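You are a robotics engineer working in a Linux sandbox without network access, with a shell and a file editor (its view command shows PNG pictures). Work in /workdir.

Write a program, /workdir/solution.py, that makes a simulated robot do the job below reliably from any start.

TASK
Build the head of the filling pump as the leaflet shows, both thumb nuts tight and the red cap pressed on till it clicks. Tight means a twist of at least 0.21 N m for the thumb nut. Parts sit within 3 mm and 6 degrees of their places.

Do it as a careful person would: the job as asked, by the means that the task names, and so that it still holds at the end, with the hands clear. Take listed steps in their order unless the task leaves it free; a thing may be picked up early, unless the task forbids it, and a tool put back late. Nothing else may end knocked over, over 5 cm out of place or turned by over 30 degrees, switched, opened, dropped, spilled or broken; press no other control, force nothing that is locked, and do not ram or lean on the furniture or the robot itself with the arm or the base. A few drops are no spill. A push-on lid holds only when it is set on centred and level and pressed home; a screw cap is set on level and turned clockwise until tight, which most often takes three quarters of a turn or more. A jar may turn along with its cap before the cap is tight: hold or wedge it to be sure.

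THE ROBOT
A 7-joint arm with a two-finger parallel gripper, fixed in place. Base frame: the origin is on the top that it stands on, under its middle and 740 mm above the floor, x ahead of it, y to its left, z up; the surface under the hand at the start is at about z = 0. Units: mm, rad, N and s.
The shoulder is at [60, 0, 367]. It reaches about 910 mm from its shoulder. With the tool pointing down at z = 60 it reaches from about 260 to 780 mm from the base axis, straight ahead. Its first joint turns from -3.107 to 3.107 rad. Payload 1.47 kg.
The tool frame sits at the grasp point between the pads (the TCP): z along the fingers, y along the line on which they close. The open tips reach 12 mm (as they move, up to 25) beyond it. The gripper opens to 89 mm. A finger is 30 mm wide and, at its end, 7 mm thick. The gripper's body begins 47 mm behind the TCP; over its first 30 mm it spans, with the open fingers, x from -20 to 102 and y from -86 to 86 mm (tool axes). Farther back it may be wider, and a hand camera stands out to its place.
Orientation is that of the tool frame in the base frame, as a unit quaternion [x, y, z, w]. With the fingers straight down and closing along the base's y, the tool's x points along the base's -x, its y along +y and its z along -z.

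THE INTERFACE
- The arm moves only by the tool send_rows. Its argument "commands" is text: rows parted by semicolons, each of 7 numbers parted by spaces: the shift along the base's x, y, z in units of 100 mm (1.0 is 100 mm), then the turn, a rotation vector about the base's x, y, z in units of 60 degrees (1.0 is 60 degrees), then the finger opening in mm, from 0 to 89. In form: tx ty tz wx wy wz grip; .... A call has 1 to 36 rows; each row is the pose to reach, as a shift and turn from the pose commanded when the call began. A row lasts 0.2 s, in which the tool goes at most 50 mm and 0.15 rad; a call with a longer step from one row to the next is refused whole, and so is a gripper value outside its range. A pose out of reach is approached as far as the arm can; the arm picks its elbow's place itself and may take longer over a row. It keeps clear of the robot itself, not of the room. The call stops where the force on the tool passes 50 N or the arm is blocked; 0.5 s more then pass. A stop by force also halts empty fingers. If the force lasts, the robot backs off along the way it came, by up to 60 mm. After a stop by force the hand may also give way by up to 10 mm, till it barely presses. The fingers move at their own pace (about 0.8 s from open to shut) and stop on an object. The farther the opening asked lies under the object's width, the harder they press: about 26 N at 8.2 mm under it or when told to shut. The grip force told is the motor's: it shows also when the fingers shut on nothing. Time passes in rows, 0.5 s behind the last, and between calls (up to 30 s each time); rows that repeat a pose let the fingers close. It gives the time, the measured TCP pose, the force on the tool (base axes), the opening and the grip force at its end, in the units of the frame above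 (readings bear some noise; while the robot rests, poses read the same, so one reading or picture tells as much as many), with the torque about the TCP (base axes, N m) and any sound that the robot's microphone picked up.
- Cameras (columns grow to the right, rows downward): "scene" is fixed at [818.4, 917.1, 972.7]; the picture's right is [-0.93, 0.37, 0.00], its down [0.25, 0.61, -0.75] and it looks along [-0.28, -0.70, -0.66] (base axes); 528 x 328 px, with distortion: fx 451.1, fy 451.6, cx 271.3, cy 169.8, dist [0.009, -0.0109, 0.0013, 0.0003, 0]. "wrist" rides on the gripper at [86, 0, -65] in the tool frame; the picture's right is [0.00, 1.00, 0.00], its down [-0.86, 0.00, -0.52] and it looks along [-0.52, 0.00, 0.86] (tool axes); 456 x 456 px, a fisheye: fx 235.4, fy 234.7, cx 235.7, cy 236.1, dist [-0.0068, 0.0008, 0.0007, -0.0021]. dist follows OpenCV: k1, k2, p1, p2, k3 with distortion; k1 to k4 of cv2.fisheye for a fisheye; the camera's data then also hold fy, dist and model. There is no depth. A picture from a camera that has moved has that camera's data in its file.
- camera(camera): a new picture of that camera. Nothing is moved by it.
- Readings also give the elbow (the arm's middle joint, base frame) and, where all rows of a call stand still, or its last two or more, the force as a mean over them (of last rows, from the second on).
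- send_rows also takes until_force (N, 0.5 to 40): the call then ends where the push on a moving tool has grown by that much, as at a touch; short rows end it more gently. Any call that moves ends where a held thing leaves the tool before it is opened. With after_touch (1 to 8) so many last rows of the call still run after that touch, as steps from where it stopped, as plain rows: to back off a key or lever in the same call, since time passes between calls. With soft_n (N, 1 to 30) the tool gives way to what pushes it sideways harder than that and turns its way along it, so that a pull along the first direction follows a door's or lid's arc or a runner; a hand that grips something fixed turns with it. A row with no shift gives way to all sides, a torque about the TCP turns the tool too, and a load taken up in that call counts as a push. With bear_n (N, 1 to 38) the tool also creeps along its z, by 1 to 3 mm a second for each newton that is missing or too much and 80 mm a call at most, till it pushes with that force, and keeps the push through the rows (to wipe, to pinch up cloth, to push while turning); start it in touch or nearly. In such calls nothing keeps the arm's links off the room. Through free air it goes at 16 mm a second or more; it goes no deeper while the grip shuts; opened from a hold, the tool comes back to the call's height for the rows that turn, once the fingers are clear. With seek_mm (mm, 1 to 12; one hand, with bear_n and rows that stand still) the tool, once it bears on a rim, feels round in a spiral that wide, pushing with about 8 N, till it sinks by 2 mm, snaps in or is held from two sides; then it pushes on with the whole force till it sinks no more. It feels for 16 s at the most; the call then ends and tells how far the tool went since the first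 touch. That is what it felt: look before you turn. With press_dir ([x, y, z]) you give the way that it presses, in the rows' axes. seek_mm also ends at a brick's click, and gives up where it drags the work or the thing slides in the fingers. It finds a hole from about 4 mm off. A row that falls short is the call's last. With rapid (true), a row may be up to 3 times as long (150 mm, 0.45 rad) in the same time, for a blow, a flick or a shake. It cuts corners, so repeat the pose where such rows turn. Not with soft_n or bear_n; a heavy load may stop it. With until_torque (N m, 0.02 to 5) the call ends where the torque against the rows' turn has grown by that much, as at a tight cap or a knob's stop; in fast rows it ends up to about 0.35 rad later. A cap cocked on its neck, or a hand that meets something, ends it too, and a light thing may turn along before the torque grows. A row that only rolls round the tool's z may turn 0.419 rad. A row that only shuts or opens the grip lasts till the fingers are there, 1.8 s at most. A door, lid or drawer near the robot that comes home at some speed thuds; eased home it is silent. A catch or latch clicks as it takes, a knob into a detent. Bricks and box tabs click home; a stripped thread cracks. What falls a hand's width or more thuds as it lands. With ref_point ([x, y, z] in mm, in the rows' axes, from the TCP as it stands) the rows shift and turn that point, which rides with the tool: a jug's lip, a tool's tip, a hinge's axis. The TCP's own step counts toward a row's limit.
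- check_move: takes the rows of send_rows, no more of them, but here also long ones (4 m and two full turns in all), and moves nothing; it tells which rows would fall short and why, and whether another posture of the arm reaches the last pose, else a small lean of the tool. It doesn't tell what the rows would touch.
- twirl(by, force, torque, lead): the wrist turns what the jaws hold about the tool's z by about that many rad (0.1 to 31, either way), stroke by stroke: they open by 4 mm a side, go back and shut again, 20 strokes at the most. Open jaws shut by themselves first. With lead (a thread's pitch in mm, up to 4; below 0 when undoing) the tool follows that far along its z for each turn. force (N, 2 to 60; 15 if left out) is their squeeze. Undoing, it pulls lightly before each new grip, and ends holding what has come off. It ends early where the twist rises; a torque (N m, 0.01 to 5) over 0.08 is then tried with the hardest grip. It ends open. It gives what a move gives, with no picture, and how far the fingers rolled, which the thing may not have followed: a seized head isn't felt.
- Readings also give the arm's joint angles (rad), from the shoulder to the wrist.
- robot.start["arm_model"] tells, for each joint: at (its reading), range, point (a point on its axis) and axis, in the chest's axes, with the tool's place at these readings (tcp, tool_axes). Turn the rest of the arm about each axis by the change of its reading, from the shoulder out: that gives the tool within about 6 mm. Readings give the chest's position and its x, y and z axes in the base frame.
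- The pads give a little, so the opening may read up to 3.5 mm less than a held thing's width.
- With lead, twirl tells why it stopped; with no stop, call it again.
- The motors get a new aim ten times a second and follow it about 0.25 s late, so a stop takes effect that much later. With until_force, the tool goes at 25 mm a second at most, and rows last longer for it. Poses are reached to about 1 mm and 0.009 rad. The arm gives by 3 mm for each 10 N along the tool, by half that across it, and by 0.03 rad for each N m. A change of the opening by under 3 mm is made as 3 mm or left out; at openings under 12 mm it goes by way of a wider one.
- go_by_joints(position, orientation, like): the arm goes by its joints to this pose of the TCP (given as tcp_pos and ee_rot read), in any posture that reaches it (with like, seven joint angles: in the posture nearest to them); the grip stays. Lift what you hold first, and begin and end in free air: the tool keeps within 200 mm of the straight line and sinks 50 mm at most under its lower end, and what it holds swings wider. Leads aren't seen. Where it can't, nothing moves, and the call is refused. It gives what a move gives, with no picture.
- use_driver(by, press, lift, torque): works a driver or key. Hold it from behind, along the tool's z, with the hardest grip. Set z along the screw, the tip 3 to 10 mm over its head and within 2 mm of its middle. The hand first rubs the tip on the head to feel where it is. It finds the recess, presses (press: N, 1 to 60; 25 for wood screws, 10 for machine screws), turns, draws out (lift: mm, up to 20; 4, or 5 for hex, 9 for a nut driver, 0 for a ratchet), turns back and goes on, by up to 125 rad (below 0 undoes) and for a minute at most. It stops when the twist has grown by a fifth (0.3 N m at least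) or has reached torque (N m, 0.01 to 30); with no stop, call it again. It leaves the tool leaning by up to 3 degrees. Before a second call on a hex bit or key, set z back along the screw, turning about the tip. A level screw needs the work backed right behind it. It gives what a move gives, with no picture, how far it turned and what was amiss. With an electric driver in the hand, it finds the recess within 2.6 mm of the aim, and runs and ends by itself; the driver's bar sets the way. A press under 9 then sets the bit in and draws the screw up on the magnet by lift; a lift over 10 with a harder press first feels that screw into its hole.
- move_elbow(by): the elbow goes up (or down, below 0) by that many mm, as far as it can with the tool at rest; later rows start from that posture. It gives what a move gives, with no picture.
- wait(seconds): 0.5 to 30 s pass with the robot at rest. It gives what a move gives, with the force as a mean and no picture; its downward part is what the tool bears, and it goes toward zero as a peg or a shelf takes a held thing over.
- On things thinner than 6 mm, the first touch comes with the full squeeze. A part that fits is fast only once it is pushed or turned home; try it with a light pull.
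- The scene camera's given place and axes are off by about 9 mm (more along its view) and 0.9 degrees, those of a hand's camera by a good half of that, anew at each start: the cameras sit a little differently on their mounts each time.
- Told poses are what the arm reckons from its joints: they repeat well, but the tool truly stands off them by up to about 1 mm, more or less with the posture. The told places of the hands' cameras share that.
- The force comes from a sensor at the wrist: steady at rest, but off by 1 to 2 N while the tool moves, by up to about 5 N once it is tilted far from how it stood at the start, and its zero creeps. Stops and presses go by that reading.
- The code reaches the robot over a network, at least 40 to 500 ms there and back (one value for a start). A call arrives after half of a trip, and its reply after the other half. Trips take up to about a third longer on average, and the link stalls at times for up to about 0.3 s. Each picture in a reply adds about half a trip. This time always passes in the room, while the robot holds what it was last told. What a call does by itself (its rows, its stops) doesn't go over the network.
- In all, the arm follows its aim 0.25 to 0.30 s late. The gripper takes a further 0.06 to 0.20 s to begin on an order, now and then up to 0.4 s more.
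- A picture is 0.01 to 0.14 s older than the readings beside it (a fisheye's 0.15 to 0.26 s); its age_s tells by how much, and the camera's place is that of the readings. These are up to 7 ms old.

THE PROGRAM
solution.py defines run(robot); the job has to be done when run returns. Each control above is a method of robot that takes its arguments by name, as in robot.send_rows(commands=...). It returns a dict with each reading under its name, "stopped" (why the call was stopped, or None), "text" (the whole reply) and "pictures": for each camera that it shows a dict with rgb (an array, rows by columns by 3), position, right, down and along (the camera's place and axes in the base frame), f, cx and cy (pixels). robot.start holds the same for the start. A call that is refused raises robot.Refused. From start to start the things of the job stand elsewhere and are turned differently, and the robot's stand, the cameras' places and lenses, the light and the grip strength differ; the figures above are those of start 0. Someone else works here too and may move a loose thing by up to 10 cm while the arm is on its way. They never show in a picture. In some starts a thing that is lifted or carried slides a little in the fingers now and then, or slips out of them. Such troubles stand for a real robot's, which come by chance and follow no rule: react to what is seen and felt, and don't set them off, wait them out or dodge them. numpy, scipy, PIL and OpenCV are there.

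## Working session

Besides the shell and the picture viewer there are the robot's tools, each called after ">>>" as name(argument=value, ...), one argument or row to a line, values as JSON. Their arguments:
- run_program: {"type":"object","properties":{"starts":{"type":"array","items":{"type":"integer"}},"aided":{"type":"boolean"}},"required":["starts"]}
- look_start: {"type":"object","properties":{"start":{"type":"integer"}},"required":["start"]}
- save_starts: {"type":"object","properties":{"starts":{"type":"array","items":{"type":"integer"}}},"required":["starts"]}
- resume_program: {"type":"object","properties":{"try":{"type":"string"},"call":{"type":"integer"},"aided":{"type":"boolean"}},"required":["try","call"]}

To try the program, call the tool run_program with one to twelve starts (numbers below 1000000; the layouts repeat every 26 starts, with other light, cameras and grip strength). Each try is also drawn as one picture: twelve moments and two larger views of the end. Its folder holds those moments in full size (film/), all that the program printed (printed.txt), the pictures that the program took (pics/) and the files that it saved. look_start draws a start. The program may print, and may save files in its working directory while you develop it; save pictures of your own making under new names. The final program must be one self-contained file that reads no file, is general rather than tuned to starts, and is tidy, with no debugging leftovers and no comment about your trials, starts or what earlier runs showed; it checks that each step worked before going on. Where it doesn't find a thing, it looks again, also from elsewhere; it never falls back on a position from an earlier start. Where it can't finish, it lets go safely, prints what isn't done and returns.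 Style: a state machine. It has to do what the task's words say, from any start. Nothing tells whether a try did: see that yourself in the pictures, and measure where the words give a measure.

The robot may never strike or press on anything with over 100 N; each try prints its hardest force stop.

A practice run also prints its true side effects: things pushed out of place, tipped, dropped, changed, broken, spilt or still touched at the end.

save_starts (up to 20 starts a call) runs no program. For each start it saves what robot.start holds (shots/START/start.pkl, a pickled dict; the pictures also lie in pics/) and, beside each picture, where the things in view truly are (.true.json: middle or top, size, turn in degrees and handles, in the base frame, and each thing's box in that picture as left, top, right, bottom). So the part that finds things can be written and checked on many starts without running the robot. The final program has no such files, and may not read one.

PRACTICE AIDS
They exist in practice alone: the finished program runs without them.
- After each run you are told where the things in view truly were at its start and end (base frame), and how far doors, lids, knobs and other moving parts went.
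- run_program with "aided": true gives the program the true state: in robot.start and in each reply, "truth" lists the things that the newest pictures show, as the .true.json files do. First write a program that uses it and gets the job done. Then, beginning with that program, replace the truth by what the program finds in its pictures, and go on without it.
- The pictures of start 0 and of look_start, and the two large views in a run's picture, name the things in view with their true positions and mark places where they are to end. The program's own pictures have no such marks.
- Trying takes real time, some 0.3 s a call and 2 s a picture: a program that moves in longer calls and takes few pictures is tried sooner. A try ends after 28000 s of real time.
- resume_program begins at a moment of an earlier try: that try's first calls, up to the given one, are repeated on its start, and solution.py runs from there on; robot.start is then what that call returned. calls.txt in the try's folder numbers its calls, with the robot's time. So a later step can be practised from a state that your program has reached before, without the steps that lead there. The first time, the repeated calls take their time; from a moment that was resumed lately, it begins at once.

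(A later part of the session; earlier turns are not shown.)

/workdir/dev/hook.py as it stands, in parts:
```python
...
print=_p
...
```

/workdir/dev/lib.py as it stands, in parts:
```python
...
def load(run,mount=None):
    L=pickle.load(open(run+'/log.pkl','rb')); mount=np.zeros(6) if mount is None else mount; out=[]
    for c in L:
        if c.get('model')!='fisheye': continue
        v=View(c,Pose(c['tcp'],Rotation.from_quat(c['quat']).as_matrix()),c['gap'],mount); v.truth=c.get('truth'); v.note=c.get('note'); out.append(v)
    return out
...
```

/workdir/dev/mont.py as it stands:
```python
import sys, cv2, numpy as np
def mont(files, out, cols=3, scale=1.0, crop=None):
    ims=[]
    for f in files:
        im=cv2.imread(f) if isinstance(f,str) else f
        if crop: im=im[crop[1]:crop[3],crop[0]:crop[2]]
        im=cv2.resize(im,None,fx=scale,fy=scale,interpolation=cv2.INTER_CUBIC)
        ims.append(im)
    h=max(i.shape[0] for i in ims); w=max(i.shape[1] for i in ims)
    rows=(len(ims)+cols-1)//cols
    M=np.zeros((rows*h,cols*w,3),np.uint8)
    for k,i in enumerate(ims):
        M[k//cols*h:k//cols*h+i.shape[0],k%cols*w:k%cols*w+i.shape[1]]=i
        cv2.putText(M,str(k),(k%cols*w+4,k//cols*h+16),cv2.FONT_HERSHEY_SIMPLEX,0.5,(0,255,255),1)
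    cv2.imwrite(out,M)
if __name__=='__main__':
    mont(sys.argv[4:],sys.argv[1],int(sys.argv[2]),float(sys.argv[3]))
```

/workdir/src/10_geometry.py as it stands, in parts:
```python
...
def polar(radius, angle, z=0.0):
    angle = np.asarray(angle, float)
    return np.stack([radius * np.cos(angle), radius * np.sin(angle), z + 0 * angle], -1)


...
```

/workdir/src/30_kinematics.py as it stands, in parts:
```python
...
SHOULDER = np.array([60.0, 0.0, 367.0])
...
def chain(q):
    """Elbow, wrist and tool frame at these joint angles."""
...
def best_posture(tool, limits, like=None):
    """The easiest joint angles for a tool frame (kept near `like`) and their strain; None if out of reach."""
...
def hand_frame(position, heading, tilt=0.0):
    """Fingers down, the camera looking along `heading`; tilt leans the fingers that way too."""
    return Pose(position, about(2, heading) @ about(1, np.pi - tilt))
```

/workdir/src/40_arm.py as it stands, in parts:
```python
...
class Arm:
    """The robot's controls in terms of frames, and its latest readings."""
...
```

>>> run_program(
  starts=[38,39,42,43,44,45,47,48,49,51],
  aided=true,
)

```text
start 38: the program ran to its end; ended at 299 s after 117 calls; force stops 0; side effects: none; picture: runs/015_start38/film.png
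truly, at the start (base frame, mm): roller pin middle [181.0, 420.0, 26.0], turned -52.0 degrees; pump roller middle [152.0, 330.0, 11.0], turned 105.0 degrees; roller pin middle [205.0, 388.0, 26.0], turned -52.0 degrees; pump roller middle [46.0, 617.0, 11.0], turned -65.0 degrees; roller pin middle [230.0, 356.0, 26.0], turned -52.0 degrees; pump roller middle [363.0, 346.0, 11.0], turned -41.0 degrees; rotor star middle [71.0, 378.0, 9.0], turned -3.0 degrees; curved track middle [300.0, -66.0, 29.0], turned -84.0 degrees; tube guide middle [146.0, 513.0, 21.0], turned -90.0 degrees; pump cover middle [510.0, 89.0, 10.0], turned -68.0 degrees; thumb nut middle [686.0, 15.0, 8.0], turned 106.0 degrees; thumb nut middle [464.0, -135.0, 8.0], turned -67.0 degrees; shaft cap middle [590.0, -83.0, 10.0], turned -94.0 degrees; pin block middle [205.0, 388.0, 8.0], turned -52.0 degrees; leaflet middle [499.0, 424.0, 133.0], turned -42.0 degrees
truly, at the end (base frame, mm): roller pin middle [181.0, 420.0, 26.0], turned -52.0 degrees; pump roller middle [152.0, 330.0, 11.0], turned 105.0 degrees; roller pin middle [205.0, 388.0, 26.0], turned -52.0 degrees; pump roller middle [46.0, 617.0, 11.0], turned -65.0 degrees; pump roller middle [363.0, 346.0, 11.0], turned -41.0 degrees; rotor star middle [71.0, 378.0, 9.0], turned -3.0 degrees; curved track middle [300.0, -66.0, 29.0], turned -84.0 degrees; tube guide middle [146.0, 513.0, 21.0], turned -90.0 degrees; pump cover middle [510.0, 89.0, 10.0], turned -68.0 degrees; thumb nut middle [686.0, 15.0, 8.0], turned 106.0 degrees; thumb nut middle [464.0, -135.0, 8.0], turned -67.0 degrees; shaft cap middle [590.0, -83.0, 10.0], turned -94.0 degrees
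 91  298 Not done, still to be fitted: roller pin, roller pin, roller pin, roller, roller, roller, rotor star, curved track, tube guide, cover, thumb nut, thumb nut, red cap | real 350 cpu 39 | setbacks 0

start 39: the program ran to its end; ended at 474 s after 180 calls; force stops 0; side effects: none; picture: runs/015_start39/film.png
truly, at the start (base frame, mm): roller pin middle [312.0, 160.0, 26.0], turned -96.0 degrees; pump roller middle [248.0, 55.0, 11.0], turned 163.0 degrees; roller pin middle [308.0, 121.0, 26.0], turned -96.0 degrees; pump roller middle [413.0, 25.0, 11.0], turned -90.0 degrees; roller pin middle [304.0, 81.0, 26.0], turned -96.0 degrees; pump roller middle [256.0, 262.0, 11.0], turned -157.0 degrees; rotor star middle [321.0, 369.0, 9.0], turned 148.0 degrees; curved track middle [342.0, -581.0, 29.0], turned -61.0 degrees; tube guide middle [451.0, 265.0, 21.0], turned -66.0 degrees; pump cover middle [386.0, -298.0, 10.0], turned -64.0 degrees; thumb nut middle [520.0, -482.0, 8.0], turned -168.0 degrees; thumb nut middle [175.0, -401.0, 8.0], turned 90.0 degrees; shaft cap middle [204.0, -339.0, 10.0], turned -142.0 degrees
truly, at the end (base frame, mm): roller pin middle [312.0, 160.0, 26.0], turned -96.0 degrees; pump roller middle [248.0, 55.0, 11.0], turned 163.0 degrees; roller pin middle [308.0, 121.0, 26.0], turned -96.0 degrees; roller pin middle [304.0, 81.0, 26.0], turned -96.0 degrees; curved track middle [342.0, -581.0, 29.0], turned -61.0 degrees; tube guide middle [451.0, 265.0, 21.0], turned -66.0 degrees; pump cover middle [386.0, -298.0, 10.0], turned -64.0 degrees; thumb nut middle [520.0, -482.0, 8.0], turned -168.0 degrees; thumb nut middle [175.0, -401.0, 8.0], turned 90.0 degrees; shaft cap middle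 [204.0, -339.0, 10.0], turned -142.0 degrees
154  474 Not done, still to be fitted: roller pin, roller pin, roller pin, roller, roller, roller, rotor star, curved track, tube guide, cover, thumb nut, thumb nut, red cap | real 531 cpu 104 | setbacks 3

start 42: the program ran to its end; ended at 275 s after 116 calls; force stops 0; side effects: none; picture: runs/015_start42/film.png
truly, at the start (base frame, mm): roller pin middle [461.0, 442.0, 26.0], turned -93.0 degrees; pump roller middle [170.0, 150.0, 11.0], turned -70.0 degrees; roller pin middle [459.0, 402.0, 26.0], turned -93.0 degrees; pump roller middle [474.0, 106.0, 11.0], turned 159.0 degrees; roller pin middle [457.0, 362.0, 26.0], turned -93.0 degrees; pump roller middle [386.0, 420.0, 11.0], turned 15.0 degrees; rotor star middle [151.0, 325.0, 9.0], turned -100.0 degrees; curved track middle [254.0, -10.0, 29.0], turned -113.0 degrees; tube guide middle [462.0, 577.0, 21.0], turned -66.0 degrees; pump cover middle [431.0, -92.0, 10.0], turned -73.0 degrees; thumb nut middle [557.0, -244.0, 8.0], turned 49.0 degrees; thumb nut middle [173.0, -294.0, 8.0], turned -100.0 degrees; shaft cap middle [266.0, -347.0, 10.0], turned 141.0 degrees; leaflet middle [650.0, 135.0, 133.0], turned -93.0 degrees
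truly, at the end (base frame, mm): roller pin middle [461.0, 442.0, 26.0], turned -93.0 degrees; pump roller middle [170.0, 150.0, 11.0], turned -70.0 degrees; roller pin middle [459.0, 402.0, 26.0], turned -93.0 degrees; pump roller middle [474.0, 106.0, 11.0], turned 159.0 degrees; roller pin middle [457.0, 362.0, 26.0], turned -93.0 degrees; pump roller middle [386.0, 420.0, 11.0], turned 15.0 degrees; rotor star middle [151.0, 325.0, 9.0], turned -100.0 degrees; curved track middle [254.0, -10.0, 29.0], turned -113.0 degrees; tube guide middle [462.0, 577.0, 21.0], turned -66.0 degrees; pump cover middle [431.0, -92.0, 10.0], turned -73.0 degrees; thumb nut middle [557.0, -244.0, 8.0], turned 49.0 degrees; thumb nut middle [173.0, -294.0, 8.0], turned -100.0 degrees; shaft cap middle [266.0, -347.0, 10.0], turned 141.0 degrees
 90  274 Not done, still to be fitted: roller pin, roller pin, roller pin, roller, roller, roller, rotor star, curved track, tube guide, cover, thumb nut, thumb nut, red cap | real 305 cpu 33 | setbacks 0

start 43: the program ran to its end; ended at 301 s after 117 calls; force stops 0; side effects: none; picture: runs/015_start43/film.png
truly, at the start (base frame, mm): roller pin middle [359.0, 259.0, 26.0], turned -77.0 degrees; pump roller middle [379.0, 95.0, 11.0], turned -45.0 degrees; roller pin middle [368.0, 220.0, 26.0], turned -77.0 degrees; pump roller middle [220.0, 287.0, 11.0], turned 154.0 degrees; roller pin middle [377.0, 181.0, 26.0], turned -77.0 degrees; pump roller middle [315.0, 352.0, 11.0], turned 32.0 degrees; rotor star middle [422.0, 406.0, 9.0], turned 130.0 degrees; curved track middle [188.0, -189.0, 29.0], turned -122.0 degrees; tube guide middle [452.0, 311.0, 21.0], turned 109.0 degrees; pump cover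 middle [584.0, -319.0, 10.0], turned 94.0 degrees; thumb nut middle [338.0, -287.0, 8.0], turned -159.0 degrees; thumb nut middle [410.0, -425.0, 8.0], turned 121.0 degrees; shaft cap middle [167.0, -445.0, 10.0], turned 11.0 degrees; pin block middle [368.0, 220.0, 8.0], turned -77.0 degrees; leaflet middle [571.0, 43.0, 133.0], turned -86.0 degrees
truly, at the end (base frame, mm): roller pin middle [359.0, 259.0, 26.0], turned -77.0 degrees; roller pin middle [368.0, 220.0, 26.0], turned -77.0 degrees; pump roller middle [220.0, 287.0, 11.0], turned 154.0 degrees; roller pin middle [377.0, 181.0, 26.0], turned -77.0 degrees; pump roller middle [315.0, 352.0, 11.0], turned 32.0 degrees; rotor star middle [422.0, 406.0, 9.0], turned 130.0 degrees; curved track middle [188.0, -189.0, 29.0], turned -122.0 degrees; tube guide middle [452.0, 311.0, 21.0], turned 109.0 degrees; pump cover middle [584.0, -319.0, 10.0], turned 94.0 degrees; thumb nut middle [338.0, -287.0, 8.0], turned -159.0 degrees; thumb nut middle [410.0, -425.0, 8.0], turned 121.0 degrees; shaft cap middle [167.0, -445.0, 10.0], turned 11.0 degrees
 91  301 Not done, still to be fitted: roller pin, roller pin, roller pin, roller, roller, roller, rotor star, curved track, tube guide, cover, thumb nut, thumb nut, red cap | real 355 cpu 40 | setbacks 0

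start 44: the program ran to its end; ended at 253 s after 105 calls; force stops 0; side effects: none; picture: runs/015_start44/film.png
truly, at the start (base frame, mm): roller pin middle [37.0, 402.0, 26.0], turned -39.0 degrees; pump roller middle [322.0, 383.0, 11.0], turned 179.0 degrees; roller pin middle [68.0, 377.0, 26.0], turned -39.0 degrees; pump roller middle [232.0, 335.0, 11.0], turned 73.0 degrees; roller pin middle [99.0, 352.0, 26.0], turned -39.0 degrees; pump roller middle [10.0, 282.0, 11.0], turned -99.0 degrees; rotor star middle [4.0, 548.0, 9.0], turned 67.0 degrees; curved track middle [390.0, -16.0, 29.0], turned -56.0 degrees; tube guide middle [196.0, 528.0, 21.0], turned -76.0 degrees; pump cover middle [506.0, 123.0, 10.0], turned -23.0 degrees; thumb nut middle [707.0, -21.0, 8.0], turned 122.0 degrees; thumb nut middle [638.0, 32.0, 8.0], turned -93.0 degrees; shaft cap middle [615.0, -134.0, 10.0], turned -52.0 degrees
truly, at the end (base frame, mm): pump roller middle [322.0, 383.0, 11.0], turned 179.0 degrees; pump roller middle [232.0, 335.0, 11.0], turned 73.0 degrees; roller pin middle [99.0, 352.0, 26.0], turned -39.0 degrees; pump roller middle [10.0, 282.0, 11.0], turned -99.0 degrees; rotor star middle [4.0, 548.0, 9.0], turned 67.0 degrees; curved track middle [390.0, -16.0, 29.0], turned -56.0 degrees; tube guide middle [196.0, 528.0, 21.0], turned -76.0 degrees; pump cover middle [506.0, 123.0, 10.0], turned -23.0 degrees; thumb nut middle [638.0, 32.0, 8.0], turned -93.0 degrees; shaft cap middle [615.0, -134.0, 10.0], turned -52.0 degrees
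 80  253 Not done, still to be fitted: roller pin, roller pin, roller pin, roller, roller, roller, rotor star, curved track, tube guide, cover, thumb nut, thumb nut, red cap | real 304 cpu 33 | setbacks 0

start 45: the program ran to its end; ended at 310 s after 119 calls; force stops 0; side effects: none; picture: runs/015_start45/film.png
truly, at the start (base frame, mm): pump roller middle [420.0, -121.0, 11.0], turned 38.0 degrees; pump roller middle [255.0, -26.0, 11.0], turned 132.0 degrees; roller pin middle [316.0, 229.0, 26.0], turned -59.0 degrees; pump roller middle [181.0, 394.0, 11.0], turned 171.0 degrees; rotor star middle [119.0, 360.0, 9.0], turned 141.0 degrees; curved track middle [538.0, -196.0, 29.0], turned -40.0 degrees; tube guide middle [233.0, 129.0, 21.0], turned -159.0 degrees; pump cover middle [670.0, -86.0, 10.0], turned -39.0 degrees; thumb nut middle [492.0, -50.0, 8.0], turned 91.0 degrees; thumb nut middle [741.0, -277.0, 8.0], turned 55.0 degrees; shaft cap middle [620.0, -325.0, 10.0], turned -58.0 degrees; pin block middle [295.0, 264.0, 8.0], turned -59.0 degrees; leaflet middle [608.0, 296.0, 133.0], turned -49.0 degrees
truly, at the end (base frame, mm): pump roller middle [420.0, -121.0, 11.0], turned 38.0 degrees; pump roller middle [255.0, -26.0, 11.0], turned 132.0 degrees; roller pin middle [316.0, 229.0, 26.0], turned -59.0 degrees; pump roller middle [181.0, 394.0, 11.0], turned 171.0 degrees; rotor star middle [119.0, 360.0, 9.0], turned 141.0 degrees; curved track middle [538.0, -196.0, 29.0], turned -40.0 degrees; tube guide middle [233.0, 129.0, 21.0], turned -159.0 degrees; pump cover middle [670.0, -86.0, 10.0], turned -39.0 degrees; thumb nut middle [492.0, -50.0, 8.0], turned 91.0 degrees; thumb nut middle [741.0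, -277.0, 8.0], turned 55.0 degrees; shaft cap middle [620.0, -325.0, 10.0], turned -58.0 degrees
 93  309 Not done, still to be fitted: roller pin, roller pin, roller pin, roller, roller, roller, rotor star, curved track, tube guide, cover, thumb nut, thumb nut, red cap | real 363 cpu 41 | setbacks 0

start 47: the program ran to its end; ended at 274 s after 116 calls; force stops 0; side effects: none; picture: runs/015_start47/film.png
truly, at the start (base frame, mm): roller pin middle [609.0, 109.0, 26.0], turned -127.0 degrees; pump roller middle [644.0, 57.0, 11.0], turned 135.0 degrees; roller pin middle [585.0, 77.0, 26.0], turned -127.0 degrees; pump roller middle [424.0, 124.0, 11.0], turned -60.0 degrees; roller pin middle [561.0, 45.0, 26.0], turned -127.0 degrees; pump roller middle [620.0, 8.0, 11.0], turned -179.0 degrees; rotor star middle [534.0, -76.0, 9.0], turned 104.0 degrees; curved track middle [136.0, -161.0, 29.0], turned -112.0 degrees; tube guide middle [503.0, 207.0, 21.0], turned -139.0 degrees; pump cover middle [280.0, -235.0, 10.0], turned 55.0 degrees; thumb nut middle [223.0, 34.0, 8.0], turned -47.0 degrees; thumb nut middle [119.0, -345.0, 8.0], turned -158.0 degrees; shaft cap middle [32.0, -373.0, 10.0], turned -146.0 degrees; pin block middle [585.0, 77.0, 8.0], turned -127.0 degrees; leaflet middle [587.0, -252.0, 133.0], turned -134.0 degrees
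truly, at the end (base frame, mm): roller pin middle [609.0, 109.0, 26.0], turned -127.0 degrees; pump roller middle [644.0, 57.0, 11.0], turned 135.0 degrees; roller pin middle [585.0, 77.0, 26.0], turned -127.0 degrees; pump roller middle [424.0, 124.0, 11.0], turned -60.0 degrees; roller pin middle [561.0, 45.0, 26.0], turned -127.0 degrees; pump roller middle [620.0, 8.0, 11.0], turned -179.0 degrees; rotor star middle [534.0, -76.0, 9.0], turned 104.0 degrees; curved track middle [136.0, -161.0, 29.0], turned -112.0 degrees; tube guide middle [503.0, 207.0, 21.0], turned -139.0 degrees; pump cover middle [280.0, -235.0, 10.0], turned 55.0 degrees; thumb nut middle [223.0, 34.0, 8.0], turned -47.0 degrees; thumb nut middle [119.0, -345.0, 8.0], turned -158.0 degrees; shaft cap middle [32.0, -373.0, 10.0], turned -146.0 degrees
 90  274 Not done, still to be fitted: roller pin, roller pin, roller pin, roller, roller, roller, rotor star, curved track, tube guide, cover, thumb nut, thumb nut, red cap | real 328 cpu 38 | setbacks 0

start 48: the program ran to its end; ended at 313 s after 139 calls; force stops 0; side effects: none; picture: runs/015_start48/film.png
truly, at the start (base frame, mm): roller pin middle [740.0, 139.0, 26.0], turned -135.0 degrees; pump roller middle [756.0, 71.0, 11.0], turned -158.0 degrees; roller pin middle [712.0, 111.0, 26.0], turned -135.0 degrees; pump roller middle [667.0, -4.0, 11.0], turned -62.0 degrees; roller pin middle [684.0, 83.0, 26.0], turned -135.0 degrees; pump roller middle [651.0, 298.0, 11.0], turned -111.0 degrees; rotor star middle [696.0, 215.0, 9.0], turned 70.0 degrees; curved track middle [308.0, -28.0, 29.0], turned -124.0 degrees; tube guide middle [613.0, 174.0, 21.0], turned 159.0 degrees; pump cover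 middle [414.0, -192.0, 10.0], turned -120.0 degrees; thumb nut middle [305.0, -428.0, 8.0], turned -18.0 degrees; thumb nut middle [274.0, -275.0, 8.0], turned 120.0 degrees; shaft cap middle [461.0, -325.0, 10.0], turned -66.0 degrees
truly, at the end (base frame, mm): roller pin middle [740.0, 139.0, 26.0], turned -135.0 degrees; pump roller middle [756.0, 71.0, 11.0], turned -158.0 degrees; roller pin middle [712.0, 111.0, 26.0], turned -135.0 degrees; pump roller middle [667.0, -4.0, 11.0], turned -62.0 degrees; roller pin middle [684.0, 83.0, 26.0], turned -135.0 degrees; pump roller middle [651.0, 298.0, 11.0], turned -111.0 degrees; rotor star middle [696.0, 215.0, 9.0], turned 70.0 degrees; curved track middle [308.0, -28.0, 29.0], turned -124.0 degrees; tube guide middle [613.0, 174.0, 21.0], turned 159.0 degrees; pump cover middle [414.0, -192.0, 10.0], turned -120.0 degrees; thumb nut middle [305.0, -428.0, 8.0], turned -18.0 degrees; thumb nut middle [274.0, -275.0, 8.0], turned 120.0 degrees; shaft cap middle [461.0, -325.0, 10.0], turned -66.0 degrees
113  313 Not done, still to be fitted: roller pin, roller pin, roller pin, roller, roller, roller, rotor star, curved track, tube guide, cover, thumb nut, thumb nut, red cap | real 382 cpu 52 | setbacks 1

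start 49: the program ran to its end; ended at 285 s after 115 calls; force stops 0; side effects: none; picture: runs/015_start49/film.png
truly, at the start (base frame, mm): roller pin middle [351.0, 328.0, 26.0], turned -42.0 degrees; pump roller middle [80.0, 494.0, 11.0], turned 72.0 degrees; roller pin middle [380.0, 301.0, 26.0], turned -42.0 degrees; pump roller middle [450.0, 19.0, 11.0], turned -54.0 degrees; roller pin middle [410.0, 274.0, 26.0], turned -42.0 degrees; pump roller middle [216.0, 253.0, 11.0], turned 146.0 degrees; rotor star middle [90.0, 373.0, 9.0], turned -2.0 degrees; curved track middle [484.0, -155.0, 29.0], turned -77.0 degrees; tube guide middle [365.0, 527.0, 21.0], turned -65.0 degrees; pump cover middle [596.0, -16.0, 10.0], turned -30.0 degrees; thumb nut middle [372.0, -39.0, 8.0], turned 84.0 degrees; thumb nut middle [724.0, -222.0, 8.0], turned 97.0 degrees; shaft cap middle [766.0, -157.0, 10.0], turned -53.0 degrees
truly, at the end (base frame, mm): roller pin middle [351.0, 328.0, 26.0], turned -42.0 degrees; pump roller middle [80.0, 494.0, 11.0], turned 72.0 degrees; roller pin middle [380.0, 301.0, 26.0], turned -42.0 degrees; pump roller middle [450.0, 19.0, 11.0], turned -54.0 degrees; roller pin middle [410.0, 274.0, 26.0], turned -42.0 degrees; pump roller middle [216.0, 253.0, 11.0], turned 146.0 degrees; rotor star middle [90.0, 373.0, 9.0], turned -2.0 degrees; curved track middle [484.0, -155.0, 29.0], turned -77.0 degrees; tube guide middle [365.0, 527.0, 21.0], turned -65.0 degrees; pump cover middle [596.0, -16.0, 10.0], turned -30.0 degrees; thumb nut middle [372.0, -39.0, 8.0], turned 84.0 degrees; thumb nut middle [724.0, -222.0, 8.0], turned 97.0 degrees; shaft cap middle [766.0, -157.0, 10.0], turned -53.0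 degrees
 89  284 Not done, still to be fitted: roller pin, roller pin, roller pin, roller, roller, roller, rotor star, curved track, tube guide, cover, thumb nut, thumb nut, red cap | real 314 cpu 34 | setbacks 0

start 51: the program ran to its end; ended at 295 s after 116 calls; force stops 0; side effects: none; picture: runs/015_start51/film.png
truly, at the start (base frame, mm): roller pin middle [673.0, 59.0, 26.0], turned -99.0 degrees; pump roller middle [429.0, 73.0, 11.0], turned -179.0 degrees; roller pin middle [667.0, 20.0, 26.0], turned -99.0 degrees; pump roller middle [768.0, 119.0, 11.0], turned 30.0 degrees; roller pin middle [661.0, -20.0, 26.0], turned -99.0 degrees; pump roller middle [709.0, 369.0, 11.0], turned 6.0 degrees; rotor star middle [401.0, 208.0, 9.0], turned -10.0 degrees; curved track middle [305.0, -111.0, 29.0], turned 68.0 degrees; tube guide middle [595.0, 303.0, 21.0], turned 49.0 degrees; pump cover middle [376.0, -245.0, 10.0], turned -137.0 degrees; thumb nut middle [126.0, -342.0, 8.0], turned 86.0 degrees; thumb nut middle [169.0, -207.0, 8.0], turned -114.0 degrees; shaft cap middle [281.0, -384.0, 10.0], turned 8.0 degrees
truly, at the end (base frame, mm): roller pin middle [673.0, 59.0, 26.0], turned -99.0 degrees; pump roller middle [429.0, 73.0, 11.0], turned -179.0 degrees; roller pin middle [667.0, 20.0, 26.0], turned -99.0 degrees; pump roller middle [768.0, 119.0, 11.0], turned 30.0 degrees; roller pin middle [661.0, -20.0, 26.0], turned -99.0 degrees; pump roller middle [709.0, 369.0, 11.0], turned 6.0 degrees; rotor star middle [401.0, 208.0, 9.0], turned -10.0 degrees; curved track middle [305.0, -111.0, 29.0], turned 68.0 degrees; tube guide middle [595.0, 303.0, 21.0], turned 49.0 degrees; pump cover middle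 [376.0, -245.0, 10.0], turned -137.0 degrees; thumb nut middle [126.0, -342.0, 8.0], turned 86.0 degrees; thumb nut middle [169.0, -207.0, 8.0], turned -114.0 degrees; shaft cap middle [281.0, -384.0, 10.0], turned 8.0 degrees
 90  295 Not done, still to be fitted: roller pin, roller pin, roller pin, roller, roller, roller, rotor star, curved track, tube guide, cover, thumb nut, thumb nut, red cap | real 335 cpu 39 | setbacks 0
```

```bash
cd /workdir; grep -v "probe\| pic " runs/015_start39/trace.txt | cut -c1-200 | head -40; grep -v "probe\| pic " runs/015_start48/trace.txt | cut -c1-200 | head -12;  grep probe runs/015_start51/trace.txt | cut -c10-420
```

```text
  0    0 == survey 0 tcp [472 207 429]
 10   16 == measure 0 tcp [128 -384 345]
 18   34 Setback: the pump is not clearly seen
 18   34    housing [313.45 -99.23 0.00] 89.91 mount [-1.06 -0.30 -0.92] [-10.4 7.2 4.6]
 18   34    loose []
 18   34    cpu 8
 18   34 == survey 0 tcp [315 -98 255]
 30   60 == measure 0 tcp [127 384 345]
 40   85 Setback: the pump is not clearly seen
 40   85    housing [310.33 -98.77 0.00] 90.02 mount [2.40 -1.10 -0.74] [-10.5 -6.1 -4.6]
 40   85    loose []
 40   85    cpu 12
 40   85 == survey 0 tcp [310 -98 256]
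 52  112 == measure 0 tcp [128 384 345]
 62  138 Setback: the pump is not clearly seen
 62  138    housing [310.21 -98.67 0.00] 89.99 mount [2.43 -1.82 0.01] [-12.0 -6.9 -5.2]
 62  138    loose []
 62  138    cpu 11
 62  138 == survey 0 tcp [310 -98 255]
 74  164 == measure 0 tcp [128 384 345]
 83  193    add curved track [342 -582 29] zaxis [0.0 0.0 1.0] b 0.76
 83  193    add red cap [204 -340 10] zaxis [0.0 0.0 1.0] b 0.76
 83  193    add roller [256 261 11] zaxis [0.0 0.0 1.0] b 0.73
 83  193    add pin block [308 119 8] zaxis [0.0 0.0 1.0] b 0.69
 83  193    add roller [248 53 11] zaxis [0.0 0.0 1.0] b 0.65
 83  193    add rotor star [311 362 9] zaxis [0.0 0.0 1.0] b 0.63
 83  193    add roller [413 24 11] zaxis [0.0 0.0 1.0] b 0.62
 83  193    add tube guide [451 263 21] zaxis [0.0 0.0 1.0] b 0.55
 83  193    add cover [387 -299 10] zaxis [0.0 0.0 1.0] b 0.53
 83  193    add thumb nut [175 -402 8] zaxis [0.0 0.0 1.0] b 0.51
 83  193    add thumb nut [521 -483 8] zaxis [0.0 0.0 1.0] b 0.38
 83  193    housing [305.57 -101.18 0.00] -89.92 mount [6.18 2.81 -7.85] [-13.2 0.5 -0.6]
 83  193    loose [('curved track', '[342 -582]'), ('red cap', '[204 -340]'), ('roller', '[256 261]'), ('pin block', '[308 119]'), ('roller pin', '[308 119]'), ('roller pin', '[304 79]'), ('roller pin
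 83  193    cpu 50
 85  225   REFUSED go_by_joints it found no way there; nothing moved from [-0.33 -0.63 -0.04 2.81 -0.02 0.96 -2.33] to [-0.78 -1.29 -0.01 3.14 -0.01 1.28 -0.04]
 89  250   REFUSED go_by_joints it found no way there; nothing moved from [-0.07 -1.56 -0.74 3.08 -0.75 1.61 0.62] to [-0.83 -1.29 0.06 3.14 0.06 1.28 1.47]
 98  288   REFUSED go_by_joints it found no way there; nothing moved from [-1.73 -1.06 0.98 2.79 0.70 1.17 2.58] to [-1.12 -1.34 0.39 3.13 0.39 1.35 2.77]
100  302    send_rows  [175.7 -122.8 236.5] F [0.3 0.3 -0.3] T [-0.050 0.040 -0.010] gap 40.2 0.1   SHORT q [-1.39 -1.43 0.64 3.08 0.62 1.46 2.55]  -0.01] finger_gap: 40.2 finger_force: 0.1 joint angl
107  318   REFUSED go_by_joints it found no way there; nothing moved from [-0.84 -0.98 0.07 3.05 0.07 1.06 2.26] to [-1.16 -1.04 0.43 3.04 0.41 1.14 2.77]
110  330   REFUSED go_by_joints it found no way there; nothing moved from [-0.85 -0.98 0.08 3.05 0.08 1.07 3.02] to [-1.30 -0.70 0.05 2.94 0.49 1.22 0.79]
  0    0 == survey 0 tcp [471 252 426]
 10   12 == measure 0 tcp [128 -384 345]
 21   31 Setback: the pump is not clearly seen
 21   31    housing [500.52 -4.30 0.00] -134.59 mount [0.55 5.05 -13.49] [0.7 8.1 4.6]
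 21   31    loose []
 21   31 == survey 0 tcp [502 2 255]
 32   48 == measure 0 tcp [128 -383 345]
 41   67    add curved track [309 -29 29] zaxis [0.0 0.0 1.0] b 0.71
 41   67    add pin block [712 114 8] zaxis [0.0 0.0 1.0] b 0.68
 41   67    add red cap [464 -325 10] zaxis [0.0 0.0 1.0] b 0.54
 41   67    add rotor star [684 216 9] zaxis [0.0 0.0 1.0] b 0.48
 41   67    add thumb nut [276 -276 8] zaxis [0.0 0.0 1.0] b 0.47
probe -45 160 180 0 [-0.08 -1.56 -0.74 3.08 -0.74 1.60 0.62] rooms [18 18 18 18 16 4 -2 -2 -2 -14 -16] ik +++++.........++++++++ | would fall short: row 7, 8, 9, 10, 11, 12, 13, 14, 15, 16, 17, 18, 19, 20, 21, 22 (row 7: joint 2, 4 at its end (1 is at the shoulder); short by 7.0 mm and 0.0 rad; no clear posture reaches the last pose from here; it does with the tool turned by [-0.017, 0.262, 0.0] rad about th
probe -45 160 90 0 [-0.44 -1.34 -0.41 3.13 -0.41 1.36 1.86] rooms [8 8 8 8 8 3 -3 -3 -12 -15 -15] ik +++++.........++++++++ | would fall short: row 7, 8, 9, 10, 11, 12, 13, 14, 15, 16, 17, 18, 19, 20, 21, 22 (row 7: joint 2, 4 at its end (1 is at the shoulder); short by 6.0 mm and 0.0 rad; no clear posture reaches the last pose from here; it does with the tool turned by [-0.384, 0.349, 0.0] rad about the bas
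probe -45 160 45 0 travel no clear way room 11
probe -45 160 0 0 travel the arm stopped on its way  room -38
probe -45 160 180 -0.5 no ik
probe -45 160 90 0.5 [-1.52 -0.92 0.16 3.03 0.50 1.40 0.68] rooms [9 9 9 9 9 3 -3 -11 -12 -17 -19] ik ++++++++++++++++++++++ | would fall short: row 8, 9, 10, 11, 12, 13, 14, 15, 16, 17, 18, 19, 20, 21, 22 (row 8: the arm would meet the robot's body; short by 9.0 mm and 0.0 rad; no clear posture reaches the last pose from here)
probe -45 160 0 0.4 no ik
probe -45 200 180 0 [-0.78 -0.98 -0.01 3.05 -0.01 1.06 -0.05] rooms [58 58 58 53 42 38 37 35 25 21 4] ik ++++++++++++++++++++++ | every row is in reach
probe -45 200 90 0 [-0.83 -0.97 0.05 3.05 0.05 1.06 1.48] rooms [48 48 48 48 36 26 24 12 2 -2 -2] ik ++++++++++++++++++++++ | every row is in reach
probe -45 200 45 0 [-0.85 -0.98 0.07 3.05 0.07 1.06 2.25] rooms [48 48 48 48 47 44 44 39 22 2 -6] ik ++++++++++++++++++++++ | every row is in reach
probe -45 200 0 0 [-0.85 -0.98 0.08 3.05 0.07 1.07 3.03] rooms [2 2 2 2 2 2 2 2 2 2 -15] ik ++++++++++++++++++++++ | would fall short: row 8, 9, 10, 11, 12, 13, 14, 15, 16, 17, 18, 19, 20, 21, 22 (row 8: the arm would meet the robot's body; short by 7.0 mm and 0.0 rad; no clear posture reaches the last pose from here; it does with the tool turned by [-0.017, 0.262, 0.0] rad about the base axes)
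probe -45 200 180 -0.5 no ik
probe -45 200 90 0.5 [-0.64 -0.89 -0.69 2.98 -0.05 1.10 1.26] rooms [49 49 49 49 37 29 14 -0 -10 -14 -14] ik ++++++++++++++++++++++ | would fall short: row 17, 18, 19, 20, 21, 22 (row 17: the arm would meet the robot's body; short by 10.0 mm and 0.0 rad; no clear posture reaches the last pose from here; it does with the tool turned by [-0.192, 0.175, 0.0] rad about the base axes)
probe -45 200 0 0.4 no ik
probe 0 160 180 0 [0.01 -1.28 -0.01 3.15 -0.01 1.28 -0.04] rooms [18 18 18 18 18 18 18 18 18 18 17] ik +++++.........++++++++ | would fall short: row 7, 8, 9, 10, 11, 12, 13, 14, 15, 16, 17, 18, 19, 20, 21, 22 (row 7: joint 2, 4 at its end (1 is at the shoulder); short by 7.0 mm and 0.0 rad; another posture of the arm reaches the last pose)
probe 0 160 90 0 [-0.06 -1.28 0.08 3.14 0.08 1.28 1.46] rooms [8 8 8 8 8 8 8 8 8 7 7] ik +++++.........++++++++ | would fall short: row 7, 8, 9, 10, 11, 12, 13, 14, 15, 16, 17, 18, 19, 20, 21, 22 (row 7: joint 2, 4 at its end (1 is at the shoulder); short by 6.0 mm and 0.0 rad; another posture of the arm reaches the last pose)
probe 0 160 45 0 [-0.11 -1.29 0.14 3.14 0.13 1.29 2.20] rooms [11 11 11 11 11 11 11 11 11 2 -10] ik +++++.........++++++++ | would fall short: row 6, 7, 8, 9, 10, 11, 12, 13, 14, 15, 16, 17, 18, 19, 20, 21, 22 (row 6: joint 4, 7 at its end (1 is at the shoulder); short by 11.0 mm and 0.0 rad; no clear posture reaches the last pose from here; it does with the tool turned by [-0.192, 0.175, 0.0] rad about the 
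probe 0 160 0 0 travel the arm stopped on its way  room -38
probe 0 160 180 -0.5 no ik
probe 0 160 90 0.5 [-0.75 -0.91 0.18 3.02 0.51 1.40 0.67] rooms [9 9 9 9 9 9 9 9 9 9 9] ik ++++++++++++++++++++++ | every row is in reach
probe 0 160 0 0.4 no ik
probe 0 200 180 0 [0.01 -0.97 -0.01 3.05 -0.01 1.06 -0.04] rooms [58 58 58 58 58 58 58 58 58 58 57] ik ++++++++++++++++++++++ | every row is in reach
probe 0 200 90 0 [-0.05 -0.98 0.07 3.05 0.06 1.06 1.48] rooms [48 48 48 48 48 48 48 48 47 47 47] ik ++++++++++++++++++++++ | every row is in reach
probe 0 200 45 0 [-0.08 -0.98 0.10 3.05 0.09 1.07 2.24] rooms [48 48 48 48 48 48 48 48 34 25 25] ik ++++++++++++++++++++++ | every row is in reach
probe 0 200 0 0 [-0.39 -1.04 0.44 3.04 0.42 1.14 2.76] rooms [2 2 2 2 2 2 2 2 2 2 1] ik ++++++++++++++++++++++ | would fall short: row 8, 9, 10, 11, 12, 13, 14, 15, 16, 17, 18, 19, 20, 21, 22 (row 8: the arm would meet the robot's body; short by 9.0 mm and 0.0 rad; another posture of the arm reaches the last pose)
probe 0 200 180 -0.5 no ik
probe 0 200 90 0.5 [-0.51 -0.71 0.04 2.95 0.48 1.21 0.79] rooms [49 49 49 49 49 49 49 49 49 49 49] ik ++++++++++++++++++++++ | every row is in reach
probe 0 200 0 0.4 no ik
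probe -90 160 180 0 [-1.57 -1.29 -0.02 3.15 -0.01 1.28 -0.04] rooms [18 18 18 18 18 13 12 12 5 -2 -2] ik +++++.........++++++++ | would fall short: row 2, 3, 4, 5, 6, 7, 8, 9, 10, 11, 12, 13, 14, 15, 16, 17, 18, 19, 20, 21, 22 (row 2: the arm would meet the robot's body; short by 9.0 mm and 0.0 rad; no clear posture reaches the last pose from here; it does with the tool turned by [0.349, 0.384, 0.0] rad abou
probe -90 160 90 0 [-1.62 -1.29 0.06 3.15 0.06 1.28 1.48] rooms [8 8 8 8 8 2 -5 -5 -12 -15 -12] ik +++++.........++++++++ | would fall short: row 2, 3, 4, 5, 6, 7, 8, 9, 10, 11, 12, 13, 14, 15, 16, 17, 18, 19, 20, 21, 22 (row 2: the arm would meet the robot's body; short by 9.0 mm and 0.0 rad; no clear posture reaches the last pose from here)
probe -90 160 45 0 [-1.66 -1.29 0.12 3.14 0.11 1.29 2.22] rooms [11 11 11 11 11 -0 -6 -6 -12 -15 -15] ik +++++.........++++++++ | would fall short: row 2, 3, 4, 5, 6, 7, 8, 9, 10, 11, 12, 13, 14, 15, 16, 17, 18, 19, 20, 21, 22 (row 2: the arm would meet the robot's body; short by 9.0 mm and 0.0 rad; no clear posture reaches the last pose from here; it does with the tool turned by [0.524, 0.017, 0.0] rad abou
probe -90 160 0 0 travel the arm stopped on its way  room -38
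probe -90 160 180 -0.5 no ik
probe -90 160 90 0.5 [-2.29 -0.92 0.14 3.03 0.50 1.40 0.69] rooms [9 9 9 9 9 0 -5 -11 -12 -17 -23] ik ++++++++++++++++++++++ | would fall short: row 11, 12, 13, 14, 15, 16, 17, 18, 19, 20, 21, 22 (row 11: the arm would meet the robot's body; short by 9.0 mm and 0.0 rad; no clear posture reaches the last pose from here)
probe -90 160 0 0.4 no ik
probe -90 200 180 0 [-1.77 -0.99 0.24 3.05 0.23 1.08 -0.23] rooms [58 58 58 58 56 53 52 46 39 25 8] ik ++++++++++++++++++++++ | would fall short: row 8, 9, 10, 11, 12, 13, 14, 15, 16, 17, 18, 19, 20, 21, 22 (row 8: the arm would meet the robot's body; short by 11.0 mm and 0.0 rad; another posture of the arm reaches the last pose)
probe -90 200 90 0 [-1.60 -0.98 0.04 3.05 0.04 1.07 1.49] rooms [48 48 48 48 44 36 28 13 2 -3 -3] ik ++++++++++++++++++++++ | would fall short: row 8, 9, 10, 11, 12, 13, 14, 15, 16, 17, 18, 19, 20, 21, 22 (row 8: the arm would meet the robot's body; short by 9.0 mm and 0.0 rad; another posture of the arm reaches the last pose)
probe -90 200 45 0 [-1.63 -0.98 0.07 3.05 0.07 1.07 2.25] rooms [48 48 48 48 43 35 30 18 7 2 -17] ik ++++++++++++++++++++++ | would fall short: row 8, 9, 10, 11, 12, 13, 14, 15, 16, 17, 18, 19, 20, 21, 22 (row 8: the arm would meet the robot's body; short by 9.0 mm and 0.0 rad; no clear posture reaches the last pose from here; it does with the tool turned by [0.175, 0.192, 0.0] rad about the base axes)
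probe -90 200 0 0 [-1.93 -1.04 0.42 3.04 0.40 1.13 2.78] rooms [2 2 2 2 2 2 2 2 2 2 -10] ik ++++++++++++++++++++++ | would fall short: row 8, 9, 10, 11, 12, 13, 14, 15, 16, 17, 18, 19, 20, 21, 22 (row 8: the arm would meet the robot's body; short by 9.0 mm and 0.0 rad; no clear posture reaches the last pose from here; it does with the tool turned by [0.524, 0.017, 0.0] rad about the base axes)
probe -90 200 180 -0.5 no ik
probe -90 200 90 0.5 [-2.04 -0.70 0.00 2.95 0.46 1.21 0.81] rooms [49 49 49 49 42 36 22 10 -1 -1 -1] ik ++++++++++++++++++++++ | would fall short: row 18, 19, 20, 21, 22 (row 18: the arm would meet the robot's body; short by 6.0 mm and 0.0 rad; another posture of the arm reaches the last pose)
probe -90 200 0 0.4 no ik
```

```bash
cd /workdir; cat > dev/t29.py <<'E'
exec(open('dev/lib.py').read())
arm=Arm(_Rb)
for bear,rad,zs in ((-90,200,(230,160,150,100,30)),(-90,160,(230,215,205)),(-45,200,(230,150,100,30)),(-45,160,(230,190,170))):
    for z in zs:
        b=np.radians(bear); f=hand_frame(SHOULDER*[1,1,0]+polar(rad,b,z),b+np.radians(90)+0.05,0)
        q=best_posture(f,arm.limits)[0]
        if q is None: print('none'); continue
        e,w,_=chain(q); print(bear,rad,z,q,'elbow',e.round(),'wrist',w.round(),'mast %.0f'%np.linalg.norm(e[:2]-[-95,175]))
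E
python dev/t29.py; for s in 38 39 42 43 44 45 47 48 49 51; do echo $s $(grep "probe" runs/015_start$s/trace.txt | grep -E "probe (-90|-45) (200|160) (90|180) 0 " | sed -E 's/.*probe (\S+ \S+ \S+) .*\| (would fall short: row [0-9]+|every).*/\1 \2;/; s/would fall short: //' | cut -c1-40); done
```

```text
-90 200 230 [-1.61 -0.98  0.04  3.05  0.04  1.07  1.49] elbow [ 70. 213. 574.] wrist [  62. -124.  477.] mast 169
-90 200 160 [-1.83 -0.75  0.43  3.16  0.44  0.74  1.25] elbow [124. 154. 614.] wrist [  80. -127.  407.] mast 220
-90 200 150 [-1.9  -0.71  0.55  3.16  0.56  0.69  1.18] elbow [136. 139. 619.] wrist [  85. -128.  397.] mast 233
-90 200 100 [-2.24 -0.36  1.05  3.12  0.99  0.37  0.91] elbow [145.  34. 650.] wrist [ 104. -138.  347.] mast 278
-90 200 30 [-2.14  0.5   0.8   2.99  1.05 -0.4   0.67] elbow [  -1. -165.  607.] wrist [ 117. -150.  277.] mast 352
-90 160 230 [-1.62 -1.29  0.06  3.14  0.06  1.28  1.47] elbow [ 76. 266. 499.] wrist [ 64. -84. 477.] mast 194
-90 160 215 [-2.43 -1.75  0.93  3.09  0.93  1.78  0.71] elbow [310. 161. 347.] wrist [ 115. -108.  462.] mast 405
-90 160 205 [-2.39 -1.74  0.98  3.11  0.98  1.76  0.72] elbow [304. 168. 345.] wrist [ 114. -107.  452.] mast 400
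-45 200 230 [-0.82 -0.98  0.04  3.05  0.04  1.07  1.49] elbow [-84. 158. 574.] wrist [149. -86. 477.] mast 21
-45 200 150 [-1.11 -0.71  0.55  3.16  0.56  0.69  1.18] elbow [ 15. 152. 619.] wrist [169. -73. 397.] mast 113
-45 200 100 [-1.45 -0.36  1.05  3.12  0.99  0.37  0.91] elbow [ 96.  84. 650.] wrist [188. -67. 347.] mast 211
-45 200 30 [-1.36  0.5   0.8   2.99  1.05 -0.4   0.67] elbow [ 133. -160.  607.] wrist [206. -66. 277.] mast 405
-45 160 230 [-0.83 -1.29  0.06  3.14  0.06  1.28  1.47] elbow [-117.  200.  499.] wrist [122. -57. 477.] mast 33
-45 160 190 [-1.56 -1.75  1.07  3.15  1.06  1.75  0.74] elbow [103. 293. 340.] wrist [173. -37. 437.] mast 231
none
38 -45 160 180 row 8; -45 160 90 row 7; -45 200 180 every; -45 200 90 every; -90 160 180 row 1; -90 160 90 row 2; -90 200 180 row 8; -90 200 90 row 8;
39 -45 160 180 row 8; -45 160 90 row 7; -45 200 180 every; -45 200 90 every; -90 160 180 row 1; -90 160 90 row 2; -90 200 180 row 8; -90 200 90 row 8;
42 -45 160 180 row 7; -45 160 90 row 7; -45 200 180 every; -45 200 90 every; -90 160 180 row 1; -90 160 90 row 2; -90 200 180 row 8; -90 200 90 row 8;
43 -45 160 180 row 7; -45 160 90 row 8; -45 200 180 every; -45 200 90 every; -90 160 180 row 1; -90 160 90 row 2; -90 200 180 row 8; -90 200 90 row 8;
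44 -45 160 180 row 7; -45 160 90 row 7; -45 200 180 every; -45 200 90 every; -90 160 180 row 1; -90 160 90 row 2; -90 200 180 row 8; -90 200 90 row 7;
45 -45 160 180 row 7; -45 160 90 row 7; -45 200 180 every; -45 200 90 every; -90 160 180 row 2; -90 160 90 row 2; -90 200 180 row 8; -90 200 90 row 8;
47 -45 160 180 row 8; -45 160 90 row 8; -45 200 180 every; -45 200 90 every; -90 160 180 row 1; -90 160 90 row 2; -90 200 180 row 8; -90 200 90 row 8;
48 -45 160 180 row 7; -45 160 90 row 8; -45 200 180 every; -45 200 90 every; -90 160 180 row 2; -90 160 90 row 2; -90 200 180 row 8; -90 200 90 row 8;
49 -45 160 180 row 8; -45 160 90 row 7; -45 200 180 every; -45 200 90 every; -90 160 180 row 1; -90 160 90 row 2; -90 200 180 row 8; -90 200 90 row 8;
51 -45 160 180 row 7; -45 160 90 row 7; -45 200 180 every; -45 200 90 every; -90 160 180 row 2; -90 160 90 row 2; -90 200 180 row 8; -90 200 90 row 8;
```

```bash
cd /workdir; ls runs/015_start51/film; python - <<'E'
import cv2,glob,numpy as np
fs=sorted(glob.glob('runs/015_start51/film/*'))
ims=[cv2.imread(f) for f in (fs[0],fs[8],fs[9],fs[10])]
print(ims[0].shape)
cv2.imwrite('v/a.png',np.vstack([np.hstack(ims[:2]),np.hstack(ims[2:])]))
E
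```

```text
00_0s.png
01_21s.png
02_33s.png
03_79s.png
04_95s.png
05_113s.png
06_131s.png
07_163s.png
08_186s.png
09_223s.png
10_255s.png
11_295s.png
(400, 640, 3)
```

View /workdir/v/a.png

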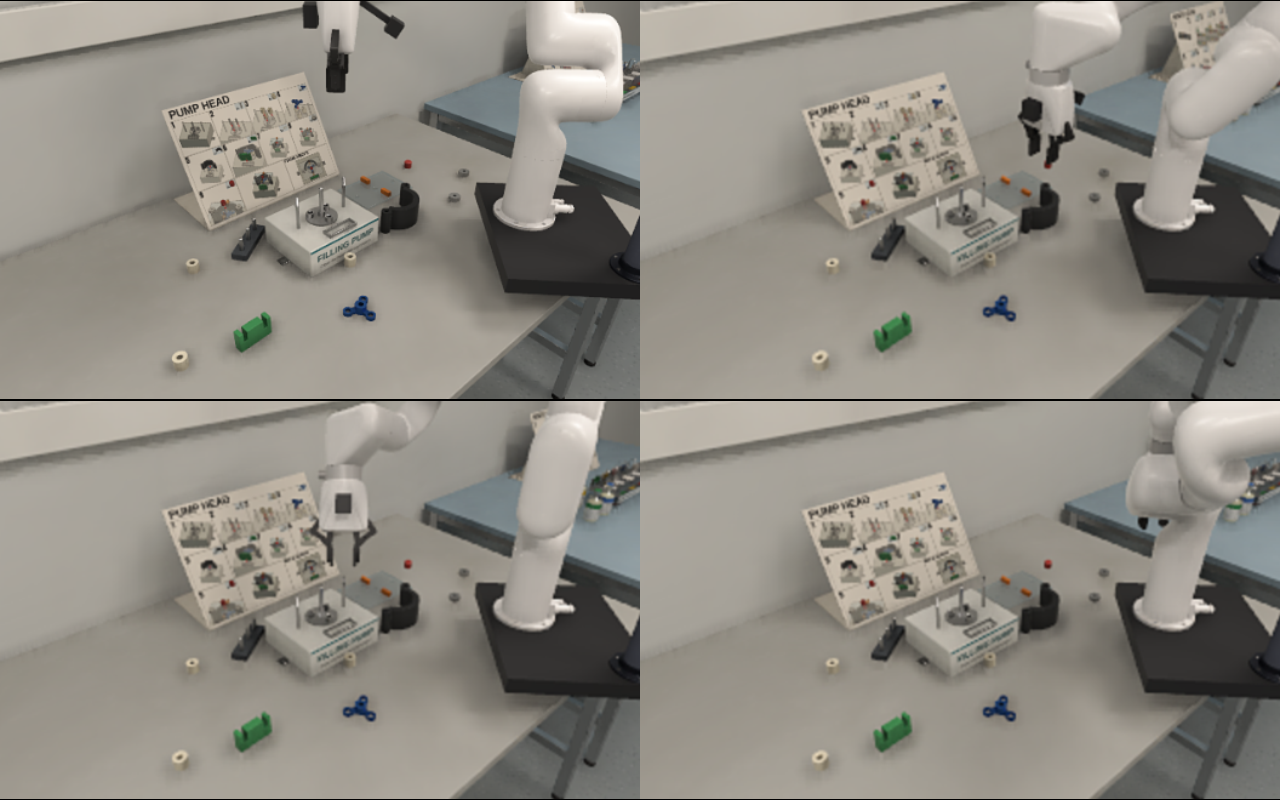

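```bash
cd /workdir; cat > dev/t30.py <<'E'
exec(open('dev/lib.py').read())
ims=[]
for s in (0,3,7,12,17,21):
    st=pickle.load(open(f'shots/{s}/start.pkl','rb')); c=st['pictures']['scene']
    R=np.array([c['right'],c['down'],c['along']]); im=cv2.resize(c['rgb'][...,::-1].copy(),None,fx=1,fy=1)
    def px(P):
        q=(np.array(P,float)-c['position'])@R.T; return q[:,:2]/q[:,2:]*c['f']+[c['cx'],c['cy']]
    for p in px([(-95,175,z) for z in range(100,900,50)]): cv2.circle(im,tuple(p.round().astype(int).tolist()),2,(0,255,255),-1)
    for p in px([(x,y,100) for x in(-135,140) for y in(-130,215)]): cv2.circle(im,tuple(p.round().astype(int).tolist()),2,(0,0,255),-1)
    ims.append(im); print(s,np.round(c['position']))
mont(ims,'v/a.png',3,0.95)
E
python dev/t30.py
```

```text
0 [818. 917. 973.]
3 [  14. 1044.  760.]
7 [ -45.  677. 1039.]
12 [ 450. -581.  788.]
17 [-187.  818. 1180.]
21 [ 374.  771. 1144.]
```

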